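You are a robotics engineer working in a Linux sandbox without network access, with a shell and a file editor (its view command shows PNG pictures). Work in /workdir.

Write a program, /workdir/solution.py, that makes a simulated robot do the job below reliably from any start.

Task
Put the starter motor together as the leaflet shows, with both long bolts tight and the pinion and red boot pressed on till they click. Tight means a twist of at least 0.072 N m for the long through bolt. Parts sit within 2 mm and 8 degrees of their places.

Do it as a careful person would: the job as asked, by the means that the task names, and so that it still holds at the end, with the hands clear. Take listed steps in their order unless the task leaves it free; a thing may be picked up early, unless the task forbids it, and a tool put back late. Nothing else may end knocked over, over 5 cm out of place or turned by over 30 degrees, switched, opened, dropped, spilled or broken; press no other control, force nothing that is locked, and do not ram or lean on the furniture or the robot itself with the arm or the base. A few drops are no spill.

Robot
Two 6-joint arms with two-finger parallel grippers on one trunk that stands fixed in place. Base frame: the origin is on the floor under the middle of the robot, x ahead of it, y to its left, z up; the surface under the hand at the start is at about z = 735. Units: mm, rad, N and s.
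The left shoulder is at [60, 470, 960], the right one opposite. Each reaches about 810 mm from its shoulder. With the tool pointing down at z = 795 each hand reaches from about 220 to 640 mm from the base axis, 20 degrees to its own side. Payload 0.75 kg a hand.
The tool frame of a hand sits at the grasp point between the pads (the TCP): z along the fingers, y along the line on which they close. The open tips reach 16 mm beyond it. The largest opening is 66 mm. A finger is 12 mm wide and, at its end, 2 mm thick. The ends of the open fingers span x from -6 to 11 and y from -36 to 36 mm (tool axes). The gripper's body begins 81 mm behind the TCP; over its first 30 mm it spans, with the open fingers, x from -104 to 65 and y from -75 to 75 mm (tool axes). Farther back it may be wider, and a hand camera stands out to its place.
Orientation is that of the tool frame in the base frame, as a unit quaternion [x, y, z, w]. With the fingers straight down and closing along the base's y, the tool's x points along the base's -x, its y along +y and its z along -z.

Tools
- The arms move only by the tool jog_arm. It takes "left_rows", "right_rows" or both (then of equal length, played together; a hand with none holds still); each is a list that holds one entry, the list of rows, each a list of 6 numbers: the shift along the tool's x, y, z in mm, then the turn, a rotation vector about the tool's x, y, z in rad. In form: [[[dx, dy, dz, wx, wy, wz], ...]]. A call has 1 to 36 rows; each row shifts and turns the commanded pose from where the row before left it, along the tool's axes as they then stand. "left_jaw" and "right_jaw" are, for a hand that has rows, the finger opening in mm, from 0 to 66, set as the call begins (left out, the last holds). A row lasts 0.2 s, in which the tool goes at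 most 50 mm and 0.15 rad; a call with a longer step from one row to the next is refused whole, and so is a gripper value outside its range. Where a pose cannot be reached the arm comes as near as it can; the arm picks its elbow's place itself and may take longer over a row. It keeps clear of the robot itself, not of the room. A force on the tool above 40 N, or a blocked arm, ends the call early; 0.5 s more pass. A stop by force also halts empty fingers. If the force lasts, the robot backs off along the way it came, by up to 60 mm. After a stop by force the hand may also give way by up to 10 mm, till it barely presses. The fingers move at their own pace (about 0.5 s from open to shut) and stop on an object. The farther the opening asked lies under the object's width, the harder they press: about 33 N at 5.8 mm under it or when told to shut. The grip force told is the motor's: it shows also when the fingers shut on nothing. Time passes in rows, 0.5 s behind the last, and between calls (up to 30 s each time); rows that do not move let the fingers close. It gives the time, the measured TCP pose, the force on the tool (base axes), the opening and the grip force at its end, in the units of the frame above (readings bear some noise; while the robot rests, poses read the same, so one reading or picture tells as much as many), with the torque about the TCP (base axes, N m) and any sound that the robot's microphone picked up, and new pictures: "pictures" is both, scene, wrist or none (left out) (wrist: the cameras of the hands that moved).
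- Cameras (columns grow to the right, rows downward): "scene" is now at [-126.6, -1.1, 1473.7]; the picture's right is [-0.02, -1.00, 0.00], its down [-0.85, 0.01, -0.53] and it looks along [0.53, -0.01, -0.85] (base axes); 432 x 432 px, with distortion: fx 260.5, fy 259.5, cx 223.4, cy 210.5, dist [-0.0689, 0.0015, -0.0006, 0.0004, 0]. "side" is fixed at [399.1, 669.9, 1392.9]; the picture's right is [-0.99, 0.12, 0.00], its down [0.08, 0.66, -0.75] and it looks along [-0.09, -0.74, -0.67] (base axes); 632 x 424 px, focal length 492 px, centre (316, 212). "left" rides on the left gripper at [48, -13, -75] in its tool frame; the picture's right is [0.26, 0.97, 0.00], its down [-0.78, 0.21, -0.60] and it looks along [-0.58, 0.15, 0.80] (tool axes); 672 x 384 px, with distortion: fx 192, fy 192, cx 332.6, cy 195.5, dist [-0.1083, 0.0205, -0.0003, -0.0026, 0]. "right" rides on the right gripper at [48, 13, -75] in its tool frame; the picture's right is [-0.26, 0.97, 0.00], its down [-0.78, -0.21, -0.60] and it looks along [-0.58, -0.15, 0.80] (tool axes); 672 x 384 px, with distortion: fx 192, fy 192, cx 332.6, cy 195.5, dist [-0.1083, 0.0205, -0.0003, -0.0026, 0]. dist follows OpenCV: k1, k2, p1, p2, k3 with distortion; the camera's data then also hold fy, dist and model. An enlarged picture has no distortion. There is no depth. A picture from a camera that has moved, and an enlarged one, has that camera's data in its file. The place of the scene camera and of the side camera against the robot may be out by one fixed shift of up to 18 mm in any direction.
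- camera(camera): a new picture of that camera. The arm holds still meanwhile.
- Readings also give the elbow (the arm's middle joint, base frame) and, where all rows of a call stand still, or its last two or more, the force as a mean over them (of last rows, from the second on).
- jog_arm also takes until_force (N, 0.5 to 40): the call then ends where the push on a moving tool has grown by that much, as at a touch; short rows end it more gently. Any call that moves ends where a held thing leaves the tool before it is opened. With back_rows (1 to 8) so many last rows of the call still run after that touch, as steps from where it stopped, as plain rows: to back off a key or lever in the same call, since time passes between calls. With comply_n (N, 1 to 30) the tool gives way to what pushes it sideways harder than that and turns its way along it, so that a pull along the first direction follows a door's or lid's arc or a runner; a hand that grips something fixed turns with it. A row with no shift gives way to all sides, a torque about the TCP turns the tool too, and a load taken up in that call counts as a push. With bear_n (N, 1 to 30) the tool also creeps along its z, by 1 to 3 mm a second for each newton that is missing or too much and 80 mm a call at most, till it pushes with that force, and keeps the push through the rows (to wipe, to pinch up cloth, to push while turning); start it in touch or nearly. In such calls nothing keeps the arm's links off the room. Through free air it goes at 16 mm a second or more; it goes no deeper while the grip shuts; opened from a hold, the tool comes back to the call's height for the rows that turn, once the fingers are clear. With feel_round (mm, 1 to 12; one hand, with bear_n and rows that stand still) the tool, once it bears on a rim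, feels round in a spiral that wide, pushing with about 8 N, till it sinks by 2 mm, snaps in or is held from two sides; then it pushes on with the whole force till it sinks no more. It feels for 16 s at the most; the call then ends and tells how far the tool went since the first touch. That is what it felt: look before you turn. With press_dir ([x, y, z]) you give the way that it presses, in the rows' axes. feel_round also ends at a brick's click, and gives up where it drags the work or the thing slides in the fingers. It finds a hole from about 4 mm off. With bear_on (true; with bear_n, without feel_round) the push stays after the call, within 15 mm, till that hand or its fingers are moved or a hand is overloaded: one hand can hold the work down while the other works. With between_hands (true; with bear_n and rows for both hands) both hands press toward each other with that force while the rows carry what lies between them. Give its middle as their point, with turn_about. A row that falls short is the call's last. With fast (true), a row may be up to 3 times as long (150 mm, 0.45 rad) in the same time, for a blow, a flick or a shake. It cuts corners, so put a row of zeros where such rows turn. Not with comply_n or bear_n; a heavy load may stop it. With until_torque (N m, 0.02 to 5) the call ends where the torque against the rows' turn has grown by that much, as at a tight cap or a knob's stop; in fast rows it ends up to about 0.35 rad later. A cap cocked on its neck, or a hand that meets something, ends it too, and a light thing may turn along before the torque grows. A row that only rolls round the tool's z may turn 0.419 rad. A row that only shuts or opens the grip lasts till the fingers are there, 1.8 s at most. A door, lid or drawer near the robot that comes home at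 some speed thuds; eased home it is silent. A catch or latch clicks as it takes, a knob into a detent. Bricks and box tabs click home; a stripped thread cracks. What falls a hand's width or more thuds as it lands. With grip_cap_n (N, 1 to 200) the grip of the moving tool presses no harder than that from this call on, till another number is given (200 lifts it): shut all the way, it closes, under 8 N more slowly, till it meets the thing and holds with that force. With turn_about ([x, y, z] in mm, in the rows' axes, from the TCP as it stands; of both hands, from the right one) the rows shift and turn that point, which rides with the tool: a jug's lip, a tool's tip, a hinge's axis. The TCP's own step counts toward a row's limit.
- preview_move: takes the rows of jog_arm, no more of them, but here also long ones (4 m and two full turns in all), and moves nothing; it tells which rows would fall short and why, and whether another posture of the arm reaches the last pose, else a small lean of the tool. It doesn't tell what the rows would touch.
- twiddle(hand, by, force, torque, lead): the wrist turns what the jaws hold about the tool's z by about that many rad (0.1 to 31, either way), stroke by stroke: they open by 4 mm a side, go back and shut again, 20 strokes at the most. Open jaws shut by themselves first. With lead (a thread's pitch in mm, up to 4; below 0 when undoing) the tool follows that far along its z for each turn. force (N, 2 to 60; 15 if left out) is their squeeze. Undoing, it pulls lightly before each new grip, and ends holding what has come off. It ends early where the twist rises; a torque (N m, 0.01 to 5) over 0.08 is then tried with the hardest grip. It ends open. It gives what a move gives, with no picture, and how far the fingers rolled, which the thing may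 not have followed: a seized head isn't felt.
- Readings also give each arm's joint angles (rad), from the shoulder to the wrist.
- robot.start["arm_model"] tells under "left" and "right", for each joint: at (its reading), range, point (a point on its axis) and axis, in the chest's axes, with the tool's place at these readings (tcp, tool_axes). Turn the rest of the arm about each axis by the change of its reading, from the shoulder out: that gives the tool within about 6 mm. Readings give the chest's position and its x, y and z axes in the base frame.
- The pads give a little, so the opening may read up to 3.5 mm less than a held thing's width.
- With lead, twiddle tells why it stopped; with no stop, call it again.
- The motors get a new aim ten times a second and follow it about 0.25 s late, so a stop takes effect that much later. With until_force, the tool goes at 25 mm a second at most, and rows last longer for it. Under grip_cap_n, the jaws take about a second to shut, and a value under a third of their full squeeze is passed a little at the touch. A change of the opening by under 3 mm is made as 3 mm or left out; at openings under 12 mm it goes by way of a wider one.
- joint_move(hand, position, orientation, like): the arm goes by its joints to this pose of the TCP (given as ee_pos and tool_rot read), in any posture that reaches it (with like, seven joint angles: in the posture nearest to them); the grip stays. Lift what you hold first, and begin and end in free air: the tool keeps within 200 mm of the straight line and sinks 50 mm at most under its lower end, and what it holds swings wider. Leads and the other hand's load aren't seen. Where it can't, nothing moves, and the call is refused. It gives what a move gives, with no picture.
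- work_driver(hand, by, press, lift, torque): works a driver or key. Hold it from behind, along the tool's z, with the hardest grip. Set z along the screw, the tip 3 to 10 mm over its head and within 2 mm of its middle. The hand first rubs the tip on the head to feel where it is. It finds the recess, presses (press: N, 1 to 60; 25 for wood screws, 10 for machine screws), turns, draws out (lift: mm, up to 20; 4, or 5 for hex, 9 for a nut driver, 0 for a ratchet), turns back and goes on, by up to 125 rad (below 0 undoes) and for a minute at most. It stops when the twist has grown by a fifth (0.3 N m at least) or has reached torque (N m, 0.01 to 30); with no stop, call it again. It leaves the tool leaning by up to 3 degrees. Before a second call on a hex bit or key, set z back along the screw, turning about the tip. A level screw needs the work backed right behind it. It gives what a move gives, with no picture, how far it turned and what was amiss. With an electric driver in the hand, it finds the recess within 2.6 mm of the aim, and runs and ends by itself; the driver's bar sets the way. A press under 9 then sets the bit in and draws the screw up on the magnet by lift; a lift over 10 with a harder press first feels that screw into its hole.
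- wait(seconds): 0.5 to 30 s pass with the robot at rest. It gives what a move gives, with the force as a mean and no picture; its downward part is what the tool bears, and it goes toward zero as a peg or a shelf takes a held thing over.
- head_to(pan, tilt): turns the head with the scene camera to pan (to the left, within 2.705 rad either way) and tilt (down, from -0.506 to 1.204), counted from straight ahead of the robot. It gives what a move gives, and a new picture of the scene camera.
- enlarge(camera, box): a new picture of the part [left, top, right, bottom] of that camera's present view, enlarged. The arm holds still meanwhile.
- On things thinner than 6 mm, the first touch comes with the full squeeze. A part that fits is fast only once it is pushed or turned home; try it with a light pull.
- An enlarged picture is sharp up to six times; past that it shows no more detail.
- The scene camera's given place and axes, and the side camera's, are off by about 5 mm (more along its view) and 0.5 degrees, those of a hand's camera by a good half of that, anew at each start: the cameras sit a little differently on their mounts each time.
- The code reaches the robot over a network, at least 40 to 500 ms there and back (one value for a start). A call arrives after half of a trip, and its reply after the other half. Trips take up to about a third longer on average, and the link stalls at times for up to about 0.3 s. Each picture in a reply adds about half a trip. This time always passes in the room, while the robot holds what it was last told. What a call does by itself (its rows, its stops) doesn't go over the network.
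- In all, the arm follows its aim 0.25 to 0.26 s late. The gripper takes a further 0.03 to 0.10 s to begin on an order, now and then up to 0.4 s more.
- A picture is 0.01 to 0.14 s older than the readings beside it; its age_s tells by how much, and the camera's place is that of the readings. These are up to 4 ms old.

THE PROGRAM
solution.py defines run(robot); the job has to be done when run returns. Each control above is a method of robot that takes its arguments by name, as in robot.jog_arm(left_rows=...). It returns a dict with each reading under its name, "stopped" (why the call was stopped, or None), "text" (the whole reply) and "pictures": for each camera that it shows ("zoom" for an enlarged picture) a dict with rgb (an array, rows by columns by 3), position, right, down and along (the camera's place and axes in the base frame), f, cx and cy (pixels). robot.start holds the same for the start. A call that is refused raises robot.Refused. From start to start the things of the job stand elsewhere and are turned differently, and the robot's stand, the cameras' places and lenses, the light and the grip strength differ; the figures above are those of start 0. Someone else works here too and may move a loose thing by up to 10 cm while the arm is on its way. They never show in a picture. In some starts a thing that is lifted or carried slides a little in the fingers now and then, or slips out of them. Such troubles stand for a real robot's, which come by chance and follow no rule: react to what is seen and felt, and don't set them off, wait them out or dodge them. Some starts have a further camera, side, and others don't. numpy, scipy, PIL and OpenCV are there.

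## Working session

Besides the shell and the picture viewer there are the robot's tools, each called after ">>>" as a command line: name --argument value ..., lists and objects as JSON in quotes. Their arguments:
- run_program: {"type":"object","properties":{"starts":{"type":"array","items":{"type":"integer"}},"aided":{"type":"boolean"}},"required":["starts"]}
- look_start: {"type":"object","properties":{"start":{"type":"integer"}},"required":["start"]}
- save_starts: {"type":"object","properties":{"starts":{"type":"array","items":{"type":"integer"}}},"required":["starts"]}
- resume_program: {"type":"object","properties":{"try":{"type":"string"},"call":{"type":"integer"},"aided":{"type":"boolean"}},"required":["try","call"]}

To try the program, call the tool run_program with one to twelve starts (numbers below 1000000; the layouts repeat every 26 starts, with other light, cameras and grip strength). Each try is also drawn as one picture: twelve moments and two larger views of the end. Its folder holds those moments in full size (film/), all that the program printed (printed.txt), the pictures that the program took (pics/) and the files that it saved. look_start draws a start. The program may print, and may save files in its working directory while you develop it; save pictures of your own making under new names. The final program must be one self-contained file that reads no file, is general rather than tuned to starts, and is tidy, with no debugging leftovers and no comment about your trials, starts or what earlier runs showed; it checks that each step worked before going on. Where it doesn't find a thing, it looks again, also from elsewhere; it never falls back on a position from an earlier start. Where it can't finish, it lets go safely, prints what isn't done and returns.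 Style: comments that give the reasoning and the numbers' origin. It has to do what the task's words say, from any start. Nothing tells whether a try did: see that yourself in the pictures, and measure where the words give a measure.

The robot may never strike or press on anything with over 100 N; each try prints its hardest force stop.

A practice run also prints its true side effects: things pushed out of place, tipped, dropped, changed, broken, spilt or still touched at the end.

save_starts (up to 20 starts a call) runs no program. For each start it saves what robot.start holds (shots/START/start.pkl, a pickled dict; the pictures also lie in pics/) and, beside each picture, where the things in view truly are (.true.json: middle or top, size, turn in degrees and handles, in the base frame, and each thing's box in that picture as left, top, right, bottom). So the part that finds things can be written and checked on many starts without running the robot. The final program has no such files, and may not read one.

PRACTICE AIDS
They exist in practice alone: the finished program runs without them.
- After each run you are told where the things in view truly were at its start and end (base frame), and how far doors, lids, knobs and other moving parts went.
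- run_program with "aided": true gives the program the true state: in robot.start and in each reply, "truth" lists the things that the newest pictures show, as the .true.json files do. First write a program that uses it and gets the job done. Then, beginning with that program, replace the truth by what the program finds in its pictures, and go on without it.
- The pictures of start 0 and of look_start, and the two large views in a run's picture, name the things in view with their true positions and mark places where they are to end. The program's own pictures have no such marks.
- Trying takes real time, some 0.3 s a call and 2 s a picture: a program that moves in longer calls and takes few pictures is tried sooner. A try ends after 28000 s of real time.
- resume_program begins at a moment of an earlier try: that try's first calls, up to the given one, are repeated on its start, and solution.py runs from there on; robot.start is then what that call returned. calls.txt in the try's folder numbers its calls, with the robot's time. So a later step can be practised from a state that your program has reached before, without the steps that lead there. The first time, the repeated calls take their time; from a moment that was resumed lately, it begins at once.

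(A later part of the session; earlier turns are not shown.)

```bash
cd /workdir && cat src/b_shapes.py src/c_view.py src/d_hand.py
```

```text
# ---------------------------------------------------------------------------
# Solid models: they tell which edges a camera sees
# ---------------------------------------------------------------------------

class Lathe:
    """A solid of revolution about local z. The profile is a list of (r, z)
    corners; a third entry 0 marks a corner that shows no sharp edge."""

    def __init__(self, profile, at=(0, 0)):
        self.at = np.array([at[0], at[1], 0.0])
        self.corners = np.array([(*c, 1)[:3] for c in profile], float)
        self.start = self.corners[:, :2]
        self.span = np.roll(self.start, -1, 0) - self.start
        real = self.start[:, 0] + self.start[:, 0] + self.span[:, 0] > 0
        self.start, self.span = self.start[real], self.span[real]
        r, z = self.corners[:, 0].max(), self.corners[:, 1]
        self.bounds = self.at + list(itertools.product((-r, r), (-r, r), (z.min(), z.max())))

    def edges(self, eye, pitch):
        """Points and tangents on the corner circles and the outlines of the walls."""
        points, tangents = [], []
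        for r, z, sharp in self.corners:
            if sharp and r > 0:
                n = max(10, int(2 * math.pi * r / pitch))
                a = (np.arange(n) + 0.5) * 2 * math.pi / n
                points.append(np.c_[r * np.cos(a), r * np.sin(a), np.full(n, z)])
                tangents.append(np.c_[-np.sin(a), np.cos(a), np.zeros(n)])
        e = eye - self.at
        for (r, z), (dr, dz) in zip(self.start, self.span):
            if abs(dz) < 1.1:
                continue
            c = (r + (e[2] - z) * dr / dz) / (math.hypot(e[0], e[1]) + 1e-9)
            if abs(c) < 0.97:
                n = max(2, int(math.hypot(dr, dz) / pitch))
                s = (np.arange(n) + 0.5) / n
                for a in math.atan2(e[1], e[0]) + np.array([-1, 1]) * math.acos(c):
                    out = np.array([math.cos(a), math.sin(a), 0])
                    points.append(np.outer(r + s * dr, out) + np.outer(z + s * dz, Z))
                    tangents.append(np.tile(unit(dr * out + dz * Z), (n, 1)))
        if not points:
            return np.zeros((0, 3)), np.zeros((0, 3))
        return np.vstack(points) + self.at, np.vstack(tangents)

    def hit(self, eye, rays):
        """For each ray eye + t * ray, the first t > 0 on the surface, else inf."""
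        e = eye - self.at
        (r, z), (dr, dz) = self.start.T, self.span.T
        rr = (rays[:, :2] ** 2).sum(1)[:, None]
        er = (rays[:, :2] @ e[:2])[:, None]
        ee = e[:2] @ e[:2]
        rz = rays[:, 2:] + 1e-12
        flat = np.abs(dz) < 1e-9
        t = (z[flat] - e[2]) / rz
        s = (np.sqrt(np.maximum(ee + 2 * er * t + rr * t * t, 0)) - r[flat]) / dr[flat]
        found = [np.where((s >= 0) & (s <= 1) & (t > 0), t, np.inf)]
        r, z, dz, slope = r[~flat], z[~flat], dz[~flat], dr[~flat] / dz[~flat]
        r0, r1 = r + slope * (e[2] - z), slope * rz
        a, b, c = rr - r1 * r1 + 1e-12, er - r0 * r1, ee - r0 * r0
        square = b * b - a * c
        root = np.sqrt(np.maximum(square, 0))
        for t in ((-b - root) / a, (-b + root) / a):
            s = (e[2] + t * rz - z) / dz
            found.append(np.where((square > 0) & (s >= 0) & (s <= 1) & (t > 0), t, np.inf))
        return np.hstack(found).min(1)

    def cloud(self, pitch):
        """Points all over the surface."""
        rings = []
        for start, span in zip(self.start, self.span):
            n = math.ceil(np.linalg.norm(span) / pitch)
            for r, z in start + np.outer(np.arange(n + 1) / max(n, 1), span):
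                a = np.linspace(0, 2 * math.pi, math.ceil(2 * math.pi * r / pitch) + 1, endpoint=False)
                rings.append(np.c_[r * np.cos(a), r * np.sin(a), np.full(len(a), z)])
        return np.vstack(rings) + self.at


class Hull:
    """A convex solid, given by its corners."""

    def __init__(self, corners, drawn=True):
        hull = ConvexHull(np.asarray(corners, float))
        self.corners, self.bounds, self.faces = hull.points, hull.points, hull.simplices
        self.planes = np.unique(hull.equations.round(5), axis=0)
        self.lines, self.creases = [], []  # sharp edges; blunt ones, which only show in outline
        for i, near in enumerate(hull.neighbors if drawn else []):
            for k, j in enumerate(near):
                line, planes = hull.points[np.delete(hull.simplices[i], k)], hull.equations[[i, j]]
                if i < j and planes[0, :3] @ planes[1, :3] < 0.68:
                    self.lines.append(line)
                elif i < j and planes[0, :3] @ planes[1, :3] < 0.999:
                    self.creases.append((line, planes))

    def edges(self, eye, pitch):
        points, tangents = [np.zeros((0, 3))], [np.zeros((0, 3))]
        for a, b in self.lines + [line for line, planes in self.creases if np.prod(planes @ [*eye, 1]) < 0]:
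            n = max(1, int(np.linalg.norm(b - a) / pitch))
            points.append(a + np.outer((np.arange(n) + 0.5) / n, b - a))
            tangents.append(np.tile(unit(b - a), (n, 1)))
        return np.vstack(points), np.vstack(tangents)

    def hit(self, eye, rays):
        rate = rays @ self.planes[:, :3].T + 1e-12
        t = -(self.planes[:, :3] @ eye + self.planes[:, 3]) / rate
        enter = np.where(rate < 0, t, -np.inf).max(1)
        leave = np.where(rate > 0, t, np.inf).min(1)
        return np.where((enter < leave) & (enter > 0), enter, np.inf)

    def cloud(self, pitch):
        points = []
        for a, b, c in self.corners[self.faces]:
            n = math.ceil(max(np.linalg.norm([a - b, b - c, c - a], axis=1)) / pitch)
            i, j = np.triu_indices(n + 1)
            points.append(a + np.outer(i / n, b - a) + np.outer((n - j) / n, c - a))
        return np.vstack(points)

    def distance(self, points):
        """How far the points lie outside (a little too small off the corners)."""
        return (points @ self.planes[:, :3].T + self.planes[:, 3]).max(1)


class Placed:
    """A solid at the pose T, so that several parts can be fitted as one body. T may also squash it."""

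    def __init__(self, solid, T):
        self.solid, self.T, self.back = solid, T, np.linalg.inv(T)

    def edges(self, eye, pitch):
        points, tangents = self.solid.edges(apply(self.back, eye), pitch)
        return apply(self.T, points), tangents @ self.T[:3, :3].T

    def hit(self, eye, rays):
        return self.solid.hit(apply(self.back, eye), rays @ self.back[:3, :3].T)


def prism(outline, z0, z1, drawn=True):
    return Hull([(x, y, z) for x, y in outline for z in (z0, z1)], drawn)


def box(x0, x1, y0, y1, z0, z1, drawn=True):
    return prism([(x0, y0), (x1, y0), (x1, y1), (x0, y1)], z0, z1, drawn)


def circle(r, z, at=(0, 0)):
    """A mark or shallow hole: only its outline counts."""
    return Lathe([(r, z - 0.01), (r + 0.01, z, 0), (r, z, 0)], at)


def surface(solids, pitch=2.5):
    points = np.vstack([solid.cloud(pitch) for solid in solids])
    return points[np.unique((points / (0.5 * pitch)).round(), axis=0, return_index=True)[1]]


def depth_along(bodies, eye, rays):
    """First hit of each ray on any of the bodies: (solids, pose) pairs."""
    t = np.full(len(rays), np.inf)
    for solids, T in bodies:
        local_eye, local_rays = apply(inv(T), eye), rays @ T[:3, :3]
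        for solid in solids:
            t = np.minimum(t, solid.hit(local_eye, local_rays))
    return t


def visible_edges(solids, T, view, pitch, others=()):
    """The edge points and tangents (model frame) of a body that the view shows."""
    eye = apply(inv(T), view.eye)
    points, tangents = map(np.vstack, zip(*(s.edges(eye, pitch) for s in solids)))
    world = apply(T, points)
    keep = view.shows(world, 3)
    points, tangents, world = points[keep], tangents[keep], world[keep]
    rays = world - view.eye
    reach = np.linalg.norm(rays, axis=1)
    # A ray that grazes a round wall meets it a little before the outline: try
    # a ray 0.12 mm to either side, and take the point if either gets there.
    side = unit(np.cross(rays, tangents @ T[:3, :3].T))
    own = [depth_along([(solids, T)], view.eye, rays + k * 0.12 * side) for k in (-1, 1)]
    keep = np.maximum(*own) > 1 - 0.3 / reach
    # What other bodies hide is known less well, so keep 0.8 mm from their outlines.
    others = [*others, *view.near]
    if others:
        for k in (-1, 1):
            keep[keep] = depth_along(others, view.eye, (rays + k * 0.8 * side)[keep]) > 1 - 1.0 / reach[keep]
    # Circles that are seen edge on crowd their points into one line; it counts only once.
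    cells = (view.project(world[keep]) / (0.7 * pitch * view.scale(T[:3, 3]))).round()
    keep[keep] = np.isin(np.arange(len(cells)), np.unique(cells, axis=0, return_index=True)[1])
    return points[keep], tangents[keep]


# ---------------------------------------------------------------------------
# Pictures, and fitting a model's edges to them
# ---------------------------------------------------------------------------

def camera_pose(picture):
    axes = np.c_[picture["right"], picture["down"], picture["along"]]
    return pose(picture["position"], Rotation.from_matrix(axes).as_matrix())


class View:
    """A picture and the pose T of the camera that took it."""

    def __init__(self, picture, T=None):
        self.rgb = picture["rgb"]
        self.height, self.width = self.rgb.shape[:2]
        self.f = np.array([picture["f"], picture.get("fy", picture["f"])], float)
        self.centre = np.array([picture["cx"], picture["cy"]], float)
        self.dist = picture.get("dist")
        self.T = camera_pose(picture) if T is None else T
        self.near = []  # the bodies that ride with the camera and hide things from it
        self._slopes = {}

    @property
    def eye(self):
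        return self.T[:3, 3]

    @property
    def matrix(self):
        return np.array([[self.f[0], 0, self.centre[0]], [0, self.f[1], self.centre[1]], [0, 0, 1]])

    def reduced(self, factor):
        """The same view with fewer pixels."""
        rgb = cv2.resize(self.rgb, None, fx=factor, fy=factor, interpolation=cv2.INTER_AREA)
        (f, fy), (cx, cy) = self.f * factor, (self.centre + 0.5) * factor - 0.5
        view = View({"rgb": rgb, "f": f, "fy": fy, "cx": cx, "cy": cy, "dist": self.dist}, self.T)
        view.near = self.near
        return view

    def project(self, points):
        local = (np.asarray(points, float) - self.eye) @ self.T[:3, :3]
        xy = local[..., :2] / np.maximum(local[..., 2:], 1e-3)
        if self.dist is not None:
            k1, k2, p1, p2, k3 = self.dist
            x, y = xy[..., 0], xy[..., 1]
            r2 = np.minimum(x * x + y * y, 6.0)
            g = 1 + r2 * (k1 + r2 * (k2 + r2 * k3))
            xy = np.stack([x * g + 2 * p1 * x * y + p2 * (r2 + 2 * x * x),
                           y * g + p1 * (r2 + 2 * y * y) + 2 * p2 * x * y], -1)
        return xy * self.f + self.centre

    def rays(self, pixels):
        xy = (np.asarray(pixels, float).reshape(-1, 2) - self.centre) / self.f
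        if self.dist is not None:
            xy = cv2.undistortPoints(xy[:, None], np.eye(3), np.asarray(self.dist, float))[:, 0]
        return unit(np.c_[xy, np.ones(len(xy))] @ self.T[:3, :3].T)

    def at_height(self, pixels, z):
        rays = self.rays(pixels)
        return self.eye + rays * (z - self.eye[2]) / rays[:, 2:]

    def mask(self, body, others=()):
        """The pixels that show this body."""
        solids, T = body
        corners = self.project(apply(T, np.vstack([solid.bounds for solid in solids])))
        low, high = (np.clip(c, 0, [self.width, self.height]).astype(int) for c in (corners.min(0), corners.max(0) + 1))
        patch = np.stack(np.meshgrid(*map(np.arange, low, high)), -1).reshape(-1, 2)
        mask = np.zeros((self.height, self.width), bool)
        for pixels in np.array_split(patch, len(patch) // 40000 + 1):
            rays = self.rays(pixels)
            seen = pixels[depth_along([body], self.eye, rays) < depth_along(others, self.eye, rays)]
            mask[seen[:, 1], seen[:, 0]] = True
        return mask

    def shows(self, points, margin=0):
        u, v = np.moveaxis(self.project(points), -1, 0)
        ahead = (np.asarray(points, float) - self.eye) @ self.T[:3, 2] > 5
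        return ahead & (u >= margin) & (v >= margin) & (u < self.width - 1 - margin) & (v < self.height - 1 - margin)

    def scale(self, point):
        """Pixels per mm at a point."""
        return self.f[0] / max((point - self.eye) @ self.T[:3, 2], 5.0)

    def slopes(self, blur):
        """The colour gradient as a tensor (xx, xy, yy). It is taken against the level midway between
        an edge's two sides, so that neither its size nor its place depends on the light. Colour
        counts double, since shading and wood grain change brightness more than hue."""
        if blur not in self._slopes:
            image, window = cv2.GaussianBlur(self.rgb.astype(np.float32), (0, 0), blur), np.ones((int(8 * blur) + 1,) * 2)
            level = cv2.blur((cv2.dilate(image, window) + cv2.erode(image, window)) / 2 + 25, (3, 3))
            gx, gy = (cv2.Scharr(image, cv2.CV_32F, *d) * (blur / 32) / level for d in ((1, 0), (0, 1)))
            gx, gy = (2 * g - g.mean(2, keepdims=True) for g in (gx, gy))
            self._slopes[blur] = np.dstack([(gx * gx).mean(2), (gx * gy).mean(2), (gy * gy).mean(2)])
        return self._slopes[blur]

    def strength(self, pixels, normals, blur):
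        """How much the picture changes across edges with these normals, less
        what it changes along them. pixels: (edges, trials, 2)."""
        pixels = pixels.astype(np.float32)
        t = cv2.remap(self.slopes(blur), pixels[..., 0], pixels[..., 1], cv2.INTER_LINEAR)
        nx, ny = normals[:, :1].astype(np.float32), normals[:, 1:].astype(np.float32)
        across = t[..., 0] * nx * nx + 2 * t[..., 1] * nx * ny + t[..., 2] * ny * ny
        along = t[..., 0] + t[..., 2] - across
        return np.sqrt(np.maximum(across - 4 * along, 0))


# A step of some 7 % in brightness gives this strength; grain stays well under it.
EDGE_LEVEL = 0.025
# A model laid on the wrong thing finds about this share of its edges.
CHANCE = 0.2


def edge_pixels(view, T, points, tangents):
    world = apply(T, points)
    pixels = view.project(world)
    run = unit(view.project(world + 0.05 * tangents @ T[:3, :3].T) - pixels)
    return pixels, np.c_[-run[:, 1], run[:, 0]]


def saturate(strength):
    return strength ** 2 / (strength ** 2 + EDGE_LEVEL ** 2)


def nearest_edges(view, pixels, normals, reach, blur):
    """For each edge point: the offset along its normal to the likeliest edge
    in the picture within about `reach` pixels, and a weight for it."""
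    offsets = np.arange(-math.ceil(2.5 * reach + 1), math.ceil(2.5 * reach + 1) + 0.1, 0.5)
    s = view.strength(pixels[:, None] + offsets[None, :, None] * normals[:, None], normals, blur)
    left, mid, right = s[:, :-2], s[:, 1:-1], s[:, 2:]
    peak = (mid > left) & (mid >= right)
    where = offsets[1:-1] + 0.25 * (left - right) / np.minimum(left - 2 * mid + right, -1e-9) * peak
    weight = peak * saturate(mid) * np.exp(-0.5 * (where / reach) ** 2)
    total = weight.sum(1) + 1e-9
    return (weight * where).sum(1) / total, total / (total + 0.3)


def best_shift(view, pixels, normals, radius, step, blur):
    """The shift of the whole outline that lays it best on edges, and its score."""
    ticks = np.arange(-math.ceil(radius / step), math.ceil(radius / step) + 1) * step
    shifts = np.stack(np.meshgrid(ticks, ticks), -1).reshape(-1, 2)
    shifts = shifts[np.linalg.norm(shifts, axis=1) <= radius + step / 2][:32000]
    score = saturate(view.strength(pixels[:, None] + shifts[None], normals, blur)).mean(0)
    return shifts[score.argmax()], score.max()


def pixel_jacobian(view, world, normals, pivot):
    """How far each edge point moves along its normal for each part of a step."""
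    base = view.project(world)
    gradient = np.stack([((view.project(world + 0.01 * d) - base) * normals).sum(1) for d in (X, Y, Z)], 1) / 0.01
    return np.hstack([gradient, np.cross(world - pivot, gradient)])


class Fit(NamedTuple):
    T: np.ndarray
    share: float  # of the model's visible edges, found in the picture
    length: float  # of those edges, in pixels
    covariance: np.ndarray

    @property
    def evidence(self):
        """Edges found count for the pose, edges missed against it."""
        return (self.share - CHANCE) * self.length


def fit_edges(solids, T, views, spread, others=(), start=4.0, anchor=None):
    """Refine the pose T of a body on the edges in the views. spread: how far
    (3 mm, 3 rad, along the world's axes) the pose may lie from the anchor; start: how many pixels."""
    anchor = T if anchor is None else anchor
    prior = np.diag(1 / np.square(spread)) if np.ndim(spread) == 1 else np.linalg.inv(spread)
    reaches = [r for r in (12.0, 8.0, 5.5, 4.0, 2.8, 2.0, 1.4, 1.0) if r <= start] + [0.8]
    for stage, reach in enumerate(reaches):
        if stage % 3 == 0:
            edges = [visible_edges(solids, T, v, 3 / v.scale(T[:3, 3]), others) for v in views]
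        for _ in range(2):
            H, g, found = prior.copy(), prior @ gap(T, anchor), np.zeros(0)
            for view, (points, tangents) in zip(views, edges):
                if len(points) < 8:
                    continue
                pixels, normals = edge_pixels(view, T, points, tangents)
                offset, weight = nearest_edges(view, pixels, normals, reach, 1.0 if reach < 3 else 2.0)
                J = pixel_jacobian(view, apply(T, points), normals, T[:3, 3])
                # Neighbouring points err together, so each counts as if 1.5 px unsure.
                w = weight / max(1.5, reach) ** 2
                H += J.T @ (J * w[:, None])
                g += J.T @ (w * offset)
                found = np.r_[found, weight]
            T = nudge(T, np.linalg.solve(H, g))
    return Fit(T, found.sum() / max(len(found), 1), 3 * len(found), np.linalg.inv(H))


def slide_to_edges(solids, T, view, radius, others=()):
    """Move T across the line of sight, by up to radius mm, to where its edges fit best."""
    scale = view.scale(T[:3, 3])
    points, tangents = visible_edges(solids, T, view, 5 / scale, others)
    if len(points) < 8:
        return T, -np.inf
    every = max(1, len(points) // 250)
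    pixels, normals = edge_pixels(view, T, points[::every], tangents[::every])
    step = max(1.5, radius * scale / 30)
    shift, score = best_shift(view, pixels, normals, radius * scale, step, 2.0 if step < 3 else 3.0)
    centre = apply(T, points.mean(0))
    old, new = view.rays([view.project(centre), view.project(centre) + shift])
    return nudge(T, np.r_[(new - old) * np.linalg.norm(centre - view.eye), 0, 0, 0]), (score - 1.5 * CHANCE) * len(points)


def match(solids, guesses, view, doubt, spread, others, keep=2, start=8):
    """The best fit that comes of these guesses, each up to `doubt` mm off across the view."""
    slid = sorted((slide_to_edges(solids, T, view, doubt, others) for T in guesses), key=lambda s: -s[1])
    best = max((fit_edges(solids, T, [view], spread, others, start) for T, _ in slid[:keep]), key=lambda fit: fit.evidence)
    return fit_edges(solids, best.T, [view], spread, others, 2)


# ---------------------------------------------------------------------------
# The hand's shape in the tool frame, measured on pictures of it
# ---------------------------------------------------------------------------

TIP = 16.0  # the fingertips' z
TIP_MIDDLE = 3.5  # the x of the middle of their 10 mm edge
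# Cross sections of a finger: z, x from and to, y from and to (outward from the tip's inner face).
FINGER_SECTIONS = [(TIP, -1.5, 8.5, -0.12, 1.65), (-4, -8.5, 12.43, 1.84, 10.54), (-26, -17, 17.5, 3.9, 20),
                   (-33, -20, 22, 4.6, 23), (-45, -26, 30, 5.5, 27), (-56, -23, 24, 4, 27), (-78, -21, 21, 3, 26)]
PALM = [box(-25, 23, -77, 77, -110, -77, False),  # the rail that the fingers run on
        box(20, 69, -26, 26, -102, -67, False),  # the camera
        box(-108, -20, -28, 28, -155, -81, False),  # an empty camera mount
        box(-38, 38, -42, 42, -240, -105, False)]  # motors and wrist


@functools.lru_cache(maxsize=64)
def finger_pair(opening):
    solids = []
    for side in (-1, 1):
        for first, last in ((0, 1), (1, 2), (2, 6)):
            corners = [(x, side * (opening / 2 + y), z) for z, x0, x1, y0, y1 in FINGER_SECTIONS[first:last + 1]
                       for x in (x1, x0) for y in (y0, y1)]
            solids.append(Hull(corners, False))
            if first == 0:
                # The edges near the tip that the hand's camera sees.
                solids[-1].lines = [solids[-1].corners[[a, b]] for a, b in ((0, 2), (0, 1), (2, 6), (1, 5), (0, 4))]
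    return solids


def fingers(opening):
    return finger_pair(round(opening, 1))


def hand_axes(yaw, tilt, roll=0.0):
    """Tool axes with the fingers down and the camera looking along yaw; tilt
    leans the fingers toward yaw, roll leans them sideways."""
    return rot(Z * yaw) @ rot(-Y * tilt) @ rot(X * roll) @ np.diag([-1.0, 1.0, -1.0])
```

```bash
cd /workdir && cat src/f_parts.py src/g_room.py src/h_calibrate.py
```

```text
# ---------------------------------------------------------------------------
# The parts, measured on enlarged pictures. Each model stands on z = 0 the way
# up that it goes into the motor, whose axis is the bracket's z.
# ---------------------------------------------------------------------------

ENDS = "ends"


class Kind:
    """solids: the shape. paints: its colours, the most telling first. grips: (point between the
    fingertips, width, direction in which the fingers close: an angle about z, None for any, or
    ENDS for along z). fold: how many turns about z look alike (0: any)."""

    def __init__(self, name, solids, paints, grips=(), fold=0):
        self.name, self.solids, self.paints, self.grips, self.fold = name, solids, paints, grips, fold
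        self.cloud = surface(solids)
        self.height = self.cloud[:, 2].max()
        self.radius = np.hypot(self.cloud[:, 0], self.cloud[:, 1]).max()
        self.middle = Z * self.height / 2
        self.outline = self.cloud[ConvexHull(self.cloud).vertices]
        self.size = max(self.radius, self.height / 2)
        self.topples = self.height > self.radius


def standing_poses(kind):
    return [spin(yaw * DEG) for yaw in (np.arange(0, 360 / kind.fold, 14) if kind.fold else [0])]


def rest_poses(kind):
    """The turns in which a kind can rest on a flat top."""
    poses = standing_poses(kind)
    if kind.topples:
        if kind is not HOUSING:  # which is alike at both ends
            poses += [pose(axes=rot(X * math.pi)) @ R for R in poses]
        poses += [spin(yaw * DEG) @ pose(axes=rot(Y * 90 * DEG)) @ spin(roll * DEG)
                  for yaw in range(0, 360, 18 if kind.size < 30 else 9) for roll in ((0, 90) if kind.fold == 2 else (0,))]
    return poses


def turned(outline, angle):
    return np.array(outline) @ rot(Z * angle)[:2, :2].T


def only_lines(hull, wanted):
    hull.lines, hull.creases = [line for line in hull.lines if wanted(line)], []
    return hull


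# Colours against the board's wood, which takes out the light: log of red over green,
# of green over blue, and of brightness; then how far hue and brightness vary with shading.
WOOD, BENCH = (0, 0, -0.1, 0.08, 0.45), (-0.34, -0.43, -0.4, 0.08, 0.45)
PAPER, SILVER, STEEL = (-0.16, -0.27, 0.45, 0.08, 0.25), (-0.16, -0.27, 0.1, 0.06, 0.5), (-0.16, -0.27, -0.5, 0.07, 0.6)
BLACK, BROWN, COPPER = (-0.1, -0.2, -1.3, 0.2, 0.35), (0.2, -0.08, -0.3, 0.07, 0.4), (0.45, 0.1, -0.2, 0.15, 0.5)
RED, ORANGE = (0.75, -0.22, -0.4, 0.2, 0.5), (0.6, -0.03, -0.3, 0.17, 0.5)
BRASS, DARK_BRASS = (0.03, 0.36, -0.1, 0.12, 0.4), (0.3, 0.8, -0.8, 0.25, 0.6)

EAR = 34.0  # from the motor's axis to each bolt, along the bracket's y
STUD = -40.0  # the terminal stud, along the bracket's x
BOX = 14.7  # the middle of each brush box, along the holder's y

BRACKET = Kind("end bracket", [
    Lathe([(4.4, 0, 0), (30, 0, 0), (30, 10.1), (25.1, 10.1, 0), (25.1, 16.6), (24.2, 17.4), (23.05, 17.4),
           (23.05, 6.8, 0), (13.7, 6.8, 0), (13.7, 12), (11.85, 12), (11.3, 11.3), (11.3, 7.5, 0), (4.95, 7.5),
           (4.4, 6.8)]),
    Lathe([(0, 6.8, 0), (6.95, 6.8), (6.95, 10.1), (3, 10.1, 0), (3, 21.5, 0), (2, 22.5), (0, 22.5, 0)], (STUD, 0)),
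    only_lines(prism([(25, -17.9), (44.1, -30), (52, -27.9), (52, 27.9), (44.1, 30), (25, 17.9)], 0, 6.45),
               lambda line: line[:, 0].max() > 26 and line[:, 2].max() > 1),
    box(-48, -26, -8, 8, 0, 6.8, False),
    *(Lathe([(2.4, 0, 0), (6.83, 0, 0), (6.83, 10.5), (4.25, 10.5), (2.4, 8.7)], (0, y)) for y in (-EAR, EAR)),
    *(Lathe([(0, 6.8, 0), (1.97, 6.8, 0), (1.97, 17.2, 0), (1.13, 18.5), (0, 18.5, 0)], (x, 0)) for x in (-18, 18)),
    *(circle(3.27, 6.45, (44.1, y)) for y in (-20, 20))],
    [SILVER], [((0, 0, 12.5), 50.2, None)], fold=1)

BEARING = Kind("bearing", [
    Lathe([(3.97, 0, 0), (10.91, 0), (10.91, 5.95), (10.41, 6.95), (9.27, 6.95), (6.04, 6.95), (4.66, 6.95), (3.97, 6.2)])],
    [RED, SILVER], [((0, 0, 4.1), 22, None)])

HOLDER = Kind("brush holder", [
    Lathe([(11.43, 0), (22.32, 0), (22.32, 2.17), (11.43, 2.17)]),
    *(circle(2.37, 2.17, (x, 0)) for x in (-18, 18)),
    # Each box has a back, a sill, two sides and two lips.
    *(box(-6.37, 6.37, s * y0, s * y1, z0, z1) for s in (-1, 1)
      for y0, y1, z0, z1 in ((20.07, 21.21, 2.17, 9.06), (9.58, 12.09, 2, 2.22))),
    *(box(k * x0, k * 7.6, s * y0, s * y1, 2.17, 9.06) for s in (-1, 1) for k in (-1, 1)
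      for x0, y0, y1 in ((6.37, 9.3, 20.53), (5.23, 8.53, 9.3)))],
    [DARK_BRASS, BROWN],
    [((0, 0, 5.5), 42.4, 90 * DEG), ((0, BOX, 5.5), 15.2, 0), ((0, -BOX, 5.5), 15.2, 0)], fold=2)

BRUSH = Kind("brush", [
    Hull([(x * (5.97 - chamfer), y * (4.88 - chamfer), z) for x in (-1, 1) for y in (-1, 1)
          for chamfer, z in ((1.15, 0), (0, 1.85), (0, 12.2))]),
    Lathe([(0, 12.2, 0), (1.59, 12.2, 0), (1.59, 12.84), (0, 12.84, 0)])],
    [BLACK, STEEL], [((0, 0, 8), 12, 0), ((0, 0, 8), 9.8, 90 * DEG)], fold=2)

ARMATURE = Kind("armature", [
    Lathe([(0, 0, 0), (3, 0, 0), (3.82, 0.85), (3.82, 13.5, 0), (8.15, 14.9), (8.15, 25, 0), (15.1, 27.4, 0),
           (15.1, 30, 0), (17.37, 30), (17.37, 54.5), (15.1, 54.5, 0), (15.1, 57.9), (6, 60.7), (6, 64.2),
           (3.82, 64.2, 0), (3.82, 87.5), (3.05, 87.5, 0), (3.05, 98.6, 0), (2, 99.8), (0, 99.8, 0)])],
    [COPPER, STEEL], [((0, 0, 41), 35, None)])

RING = Kind("seal ring", [
    Lathe([(26.3, 0, 0), (27.9, 0, 0), (28.59, 0.8), (28.59, 2.1), (27.9, 2.9, 0), (26.3, 2.9, 0), (25.6, 2.1),
           (25.6, 0.8)])],
    # Squeezed from outside it gives and slips out, so it is taken by its wall.
    [ORANGE], [((27.1 * math.cos(a), 27.1 * math.sin(a), 0.9), 3, a) for a in np.arange(0, 360, 20) * DEG])

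HOUSING = Kind("housing", [
    Lathe([(25.56, 0, 0), (27.15, 0), (27.15, 56), (25.56, 56), (25.56, 42.4, 0), (20.12, 42.4), (18.77, 40.9, 0),
           (18.77, 15.1, 0), (20.12, 13.6, 0), (25.56, 13.6, 0)])],
    [BLACK], [((0, 0, 40), 54.3, None)])

SHIM = Kind("shim", [Lathe([(4.36, 0, 0), (8.99, 0, 0), (8.99, 1.6), (4.36, 1.6)])],
            [BRASS], [((0, 0, -2.2), 18, None)])

COVER = Kind("nose cover", [
    Lathe([(4.22, 0, 0), (24.1, 0, 0), (24.1, 4.72, 0), (28.44, 4.72), (28.44, 9.25), (12.26, 9.25, 0), (12.26, 21.4),
           (11.66, 22.1), (4.92, 22.1), (4.22, 21.4)]),
    *(Lathe([(2.61, 4.22, 0), (6.91, 4.22), (6.91, 9.9), (3.07, 9.9), (2.61, 9.45)], (0, y)) for y in (-34.15, 34.15))],
    [SILVER], [((0, 0, 12.5), 24.5, None)], fold=2)

BOLT = Kind("through bolt", [
    Lathe([(0, 0, 0), (1.9, 0, 0), (2.54, 0.6), (2.54, 69.8, 0), (4.47, 69.8), (4.47, 72.84), (3.63, 74), (2.86, 74),
           (0, 71, 0)])],
    [SILVER], [((0, 0, 69), 8.9, None)])

PINION = Kind("pinion", [
    Lathe([(3.24, 0, 0), (8.83, 0, 0), (8.83, 10.17, 0), (5.77, 10.17), (5.77, 13.22), (3.94, 13.22), (3.24, 12.6)]),
    *(only_lines(prism(turned([(8.62, -1.99), (10.92, -1.29), (10.92, 1.29), (8.62, 1.99)], k * 40 * DEG), 0, 10.17),
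                 lambda line: np.hypot(line[:, 0], line[:, 1]).max() > 10) for k in range(9))],
    [STEEL], [((0, 0, 4), 21.5, None)], fold=9)

BOOT = Kind("boot", [
    Lathe([(0, 12, 0), (3.36, 12, 0), (3.36, 0.97), (4.51, 0), (7.48, 0), (7.48, 12.72), (6.65, 15, 0), (5.2, 16.8, 0),
           (3.26, 18, 0), (0, 18, 0)])],
    [RED], [((0, 0, 7), 15, None), ((0, 0, 9), 18, ENDS)])

# The parts board, with its top at z = 0: the bolts' block, the armature's stand and the ring's rails.
BOARD_SIZE = 145, 300  # half its depth and width
BOARD = box(-BOARD_SIZE[0], BOARD_SIZE[0], -BOARD_SIZE[1], BOARD_SIZE[1], -10, 0)
FIXTURES = [box(89, 111, -266, -194, 0, 50), box(90, 120, 105, 135, 0, 16),
            box(-58, -2, 239, 243, 0, 8), box(-58, -2, 267, 271, 0, 8)]
BOARD_THICKNESS = 10.0
# Where the board's rails and holes can hold a part's foot.
RESTS = {BEARING: [(-30, 100, 8)], HOLDER: [(-30, 175, 8)], RING: [(-30, 255, 8)], SHIM: [(-30, -95, 8)],
         ARMATURE: [(105, 120, 4)], BOLT: [(100, -205, 0), (100, -255, 0)]}
# The leaflet is an A3 sheet that leans back by 25 degrees; the middle of its foot is the origin.
LEAFLET = Hull([(x, y, z) for x, z in ((-1, 0), (193, 0), (115, 270)) for y in (-215, 215)], False)


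# ---------------------------------------------------------------------------
# What lies where, and ways for a hand that keep clear of it
# ---------------------------------------------------------------------------

BENCH_Z = 735.0  # the height given for the work surface; the arms are calibrated to it
BOARD_Z = BENCH_Z + BOARD_THICKNESS
PLATFORM = box(-400, 205, -700, 700, 700, 812, False)  # the robot's own base plate
FAR = 30.0  # clearances beyond this are not told apart
MOST_TILT = 58 * DEG  # of a hand that grips something; beyond it the hand's body meets the bench


class Part:
    def __init__(self, kind):
        self.kind = kind
        self.T = None  # its pose, as last seen
        self.in_motor = None  # its pose in the bracket's frame, once it is fitted
        self.mishaps = []  # (arm, tool axes) of the grasps that did not hold
        self.crept = []  # of a bolt: how far it turned in each stroke since the fingers began to slip

    @property
    def body(self):
        return self.kind.solids, self.T

    @property
    def centre(self):
        return apply(self.T, self.kind.middle)


class Room:
    def __init__(self):
        self.bracket = Part(BRACKET)
        self.parts = [self.bracket]
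        self.board = None
        self.walls = [PLATFORM]
        self.fixture_cloud = surface(FIXTURES, 3.5)
        self.clutter = np.zeros((0, 3))

    def cloud(self, without=()):
        """Points on everything that stands on the bench."""
        clouds = [apply(p.T, p.kind.cloud) for p in self.parts if p.T is not None and p not in without]
        if self.board is not None:
            clouds.append(apply(self.board, self.fixture_cloud))
        return np.vstack([self.clutter] + clouds)

    def bodies(self, without=(), near=None):
        """What can hide something near this point."""
        return [(FIXTURES, self.board)] + [p.body for p in self.parts if p.T is not None and p not in without
                                           and np.linalg.norm((p.centre - near)[:2]) < 90]

    def floor(self, points):
        """The height of board or bench under each point."""
        local = apply(inv(self.board), points) * [1, 1, 0] - Z
        return np.where(BOARD.distance(local.reshape(-1, 3)) < 0, BOARD_Z, BENCH_Z)

    def on_rest(self, kind, T):
        foot = apply(inv(self.board), T[:3, 3])
        return T[2, 2] > 0.95 and any(np.abs(foot - rest).max() < 7 and abs(foot[2] - rest[2]) < 3.5
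                                      for rest in RESTS.get(kind, ()))

    def lay(self, kind, R, view, pixel):
        """The pose, turned as R, of a thing that rests with its middle on this line of sight."""
        T = pose(view.at_height(pixel, BOARD_Z + kind.size / 2)[0]) @ R @ pose(-kind.middle)
        for _ in range(3):
            points = apply(T, kind.outline)
            middle = apply(T, kind.middle)
            T = pose(view.at_height(pixel, middle[2] - (points[:, 2] - self.floor(points)).min())[0] - middle) @ T
        return T

    def lies(self, kind, view, pixel):
        """All the ways in which a kind can rest on this line of sight."""
        turns = rest_poses(kind)
        x, y, _ = apply(inv(self.board), view.at_height(pixel, BOARD_Z + kind.size / 2)[0])
        # On the board's edge it may have tipped outward, onto the bench.
        for beyond, outward in ((abs(x) - BOARD_SIZE[0], X * np.sign(x)), (abs(y) - BOARD_SIZE[1], Y * np.sign(y))):
            if abs(beyond) < kind.radius + 8:
                hinge = np.cross(Z, self.board[:3, :3] @ outward)
                turns += [pose(axes=rot(hinge * tilt * DEG)) @ R for tilt in (18, 38) for R in standing_poses(kind)]
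        return [self.lay(kind, R, view, pixel) for R in turns]

    def headroom(self, points):
        """The least distance of the points from bench, board and walls."""
        least = min(points[:, 2].min() - BENCH_Z, *(wall.distance(points).min() for wall in self.walls))
        if self.board is not None:
            least = min(least, BOARD.distance(apply(inv(self.board), points)).min())
        return least

    def clearance(self, T, hulls, cloud):
        """The least distance of these solids, carried by the tool at T, from the room and the cloud."""
        least = min(FAR, self.headroom(apply(T, np.vstack([hull.corners for hull in hulls]))))
        local = apply(inv(T), cloud[np.abs(cloud[:, :2] - T[:2, 3]).max(1) < 220])
        for hull in hulls:
            close = local[local[:, 2] < hull.corners[:, 2].max() + least]
            close = close[((close > hull.corners.min(0) - least) & (close < hull.corners.max(0) + least)).all(1)]
            if len(close):
                least = min(least, hull.distance(close).min())
        return least

    def travel(self, arm, T, margin=14.0, jaw=None):
        """Go to T by the lowest way that keeps the margin: up, across and down."""
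        # Only the hand's shape is checked, so the forearm has to stay above it.
        if angle_between(T[:3, 2], -Z) > MOST_TILT + 10 * DEG:
            raise Trouble(f"the {arm.side} hand would have to lie too flat")
        hulls = fingers(max(arm.width, jaw or 0)) + PALM + ([arm.hold.hull] if arm.hold else [])
        cloud = self.cloud()
        if jaw and jaw > arm.width + 2 and self.clearance(arm.tool, fingers(jaw), cloud) < 4:
            self.lift_clear(arm, jaw)
        start = arm.tool
        ends = [self.clearance(P, hulls, cloud) for P in (start, T)]

        def clear(angles, least):
            return all(self.clearance(arm.true_pose(q), hulls, cloud) >= least for q in angles)

        for rise in (0, 15, 30, 50, 75, 100, 130, 170, 220):
            level = min(start[2, 3], T[2, 3]) + rise
            high = [arm.within_reach(up(level - P[2, 3]) @ P) if level > P[2, 3] + 1 else P for P in (start, T)]
            rising = [] if high[0] is start else arm.line(high[0], pace=22)
            across = arm.sweep(rising[-1] if rising else arm.q, arm.solve(high[1]))
            between = [(a + b) / 2 for a, b in zip(across, across[1:])]
            if clear(across + between, min(margin, *(end + rise / 2 - 1 for end in ends))):
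                sinking = [] if high[1] is T else arm.line(T, across[-1], pace=22)
                if clear(rising, min(ends[0], margin) - 2) and clear(sinking, min(ends[1], margin) - 2):
                    return arm.follow(rising + across + sinking, jaw=jaw)
        raise Trouble(f"no clear way for the {arm.side} arm")

    def lift_clear(self, arm, jaw=0):
        """Straight up, till the fingers and what they hold are free of everything, also when opened to `jaw`."""
        hulls, cloud = fingers(max(arm.width, jaw)) + ([arm.hold.hull] if arm.hold else []), self.cloud()
        rise = next((h for h in range(18, 120, 6) if self.clearance(up(h) @ arm.tool, hulls, cloud) > 7), 120)
        arm.go(arm.within_reach(up(rise) @ arm.tool))

    def viewpoints(self, arm, point, distance, yaws, tilts, roll=0.0, margin=20.0):
        """Tool poses that point the fingers at a place from this far off, the easiest first."""
        away = point - arm.shoulder
        poses = np.array([pose(point, hand_axes(math.atan2(away[1], away[0]) + yaw * DEG, tilt * DEG, roll * DEG))
                          @ pose((-12, 0, -TIP - distance)) for yaw in yaws for tilt in tilts])
        cost = arm.strain(poses) + [(yaw - yaws[0]) ** 2 / 900 + (tilt - tilts[0]) ** 2 / 100
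                                    for yaw in yaws for tilt in tilts]
        cloud = self.cloud()
        for i in np.argsort(cost):
            if np.isfinite(cost[i]) and self.clearance(poses[i], fingers(66) + PALM, cloud) >= margin:
                yield cost[i], poses[i]

    def park(self, arm):
        """Off to its own side, out of the other arm's way and the head camera's sight."""
        place = arm.points[SHOULDER] + [260, 40 * np.sign(arm.shoulder[1]), 0]
        if np.linalg.norm(arm.tool[:3, 3] - place) > 40:
            self.travel(arm, pose(place, hand_axes(-0.3 * np.sign(arm.shoulder[1]), 0)), margin=25, jaw=None if arm.hold else 66)


# ---------------------------------------------------------------------------
# Calibration: each hand's camera on its own fingertips, each arm on the bracket
# ---------------------------------------------------------------------------

def calibrate_mount(arm):
    """Find where the camera sits on the hand. The fingertips are one rigid model per opening,
    so each picture is fitted as if the camera had been moved to put its finger at opening 0."""
    pictures = []
    for opening in (66, 24):
        arm.set_jaw(opening)
        for side in (-1, 1):
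            frame = zoom_frame(View(arm.lens, arm.mount), ball([4, side * (arm.width / 2 + 2), 6], 15))
            picture = arm.robot.enlarge(camera=arm.side, box=frame)["pictures"]["zoom"]
            pictures.append((picture, side, arm.width))
    arm.set_jaw(66)
    return fit_mount(arm, pictures)


def fit_mount(arm, pictures):
    best = None
    for depth in (-5, 0, 5):
        # Each fingertip's apparent place gives a line on which the camera lies.
        A, b, shares = np.eye(3) / 5 ** 2, arm.told_mount[:3, 3] / 5 ** 2, []
        for picture, side, opening in pictures:
            view, tip = View(picture, arm.told_mount), [fingers(opening)[0 if side < 0 else 3]]
            T = pose(unit(np.array([TIP_MIDDLE, 0, TIP]) - view.eye) * depth)
            T, _ = slide_to_edges(tip, T, view, 7)
            T, share, _, cover = fit_edges(tip, T, [view], [3, 3, 3, 1e-4, 1e-4, 1e-4], start=5.5)
            weight = np.linalg.inv(cover[:3, :3] + 0.1 ** 2 * np.eye(3)) * (share > 0.3)
            A, b = A + weight, b + weight @ (view.eye - T[:3, 3])
            shares.append(share)
        if best is None or np.mean(shares) > best[0]:
            best = np.mean(shares), np.linalg.solve(A, b)
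    arm.mount = pose(best[1], arm.told_mount[:3, :3])
    return best[0]


def fit_errors(arm, sights, target):
    """The arm's errors that best explain where its camera saw the target from each posture."""
    def misfit(x):
        errors = x * ERROR_SPREAD
        # The model leaves about 0.3 mm and 3 mrad unexplained.
        return np.r_[np.ravel([gap(target, arm.true_pose(q, errors) @ arm.mount @ seen) / np.repeat([0.3, 0.003], 3)
                               for q, seen in sights]), x]

    result = least_squares(misfit, arm.errors / ERROR_SPREAD, loss="soft_l1", f_scale=2.0, max_nfev=12)
    arm.errors = result.x * ERROR_SPREAD
    return np.abs(result.fun[:-len(ERROR_SPREAD)]).max()


# Yaw, tilt and roll of the hand (degrees): wide apart, so that they tell the joints' errors apart.
CALIBRATION_VIEWS = [(0, 15, 0), (0, 35, 0), (-50, 20, -15), (-60, 0, 15), (60, 0, -15), (50, 25, 15), (0, 0, 0)]


def calibrate(arm, room, bracket):
    """Before this the hand may be 30 mm off, so the first looks are from well above. Returns whether it worked."""
    sights = []
    for yaw, tilt, roll in CALIBRATION_VIEWS:
        rough = len(sights) < 2
        spots = (spot for distance in ((130, 160) if rough else (70, 100, 130)) for spot in room.viewpoints(
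            arm, bracket.centre, distance, [yaw, yaw / 2], range(tilt, 55, 5), roll, FAR if rough else 20))
        _, spot = next(spots, (None, None))
        if spot is None:
            continue
        room.travel(arm, spot, margin=FAR if rough else 20)
        if arm.mount is arm.told_mount:
            calibrate_mount(arm)
        doubt = 45 if not sights else 12
        view = arm.look(ball(bracket.centre, 48 + doubt / 2))
        guesses = [bracket.T @ spin(a * DEG) for a in ((-8, -4, 0, 4, 8) if rough else (0,))]
        T, share, *_ = match(BRACKET.solids, guesses, view, doubt, [20, 20, 20, 0.1, 0.1, 0.1], room.bodies([bracket], bracket.centre))
        if share > 0.35:
            sights.append((view.q, inv(view.T) @ T))
            fit_errors(arm, sights, bracket.T)
    return len(sights) >= 4
```

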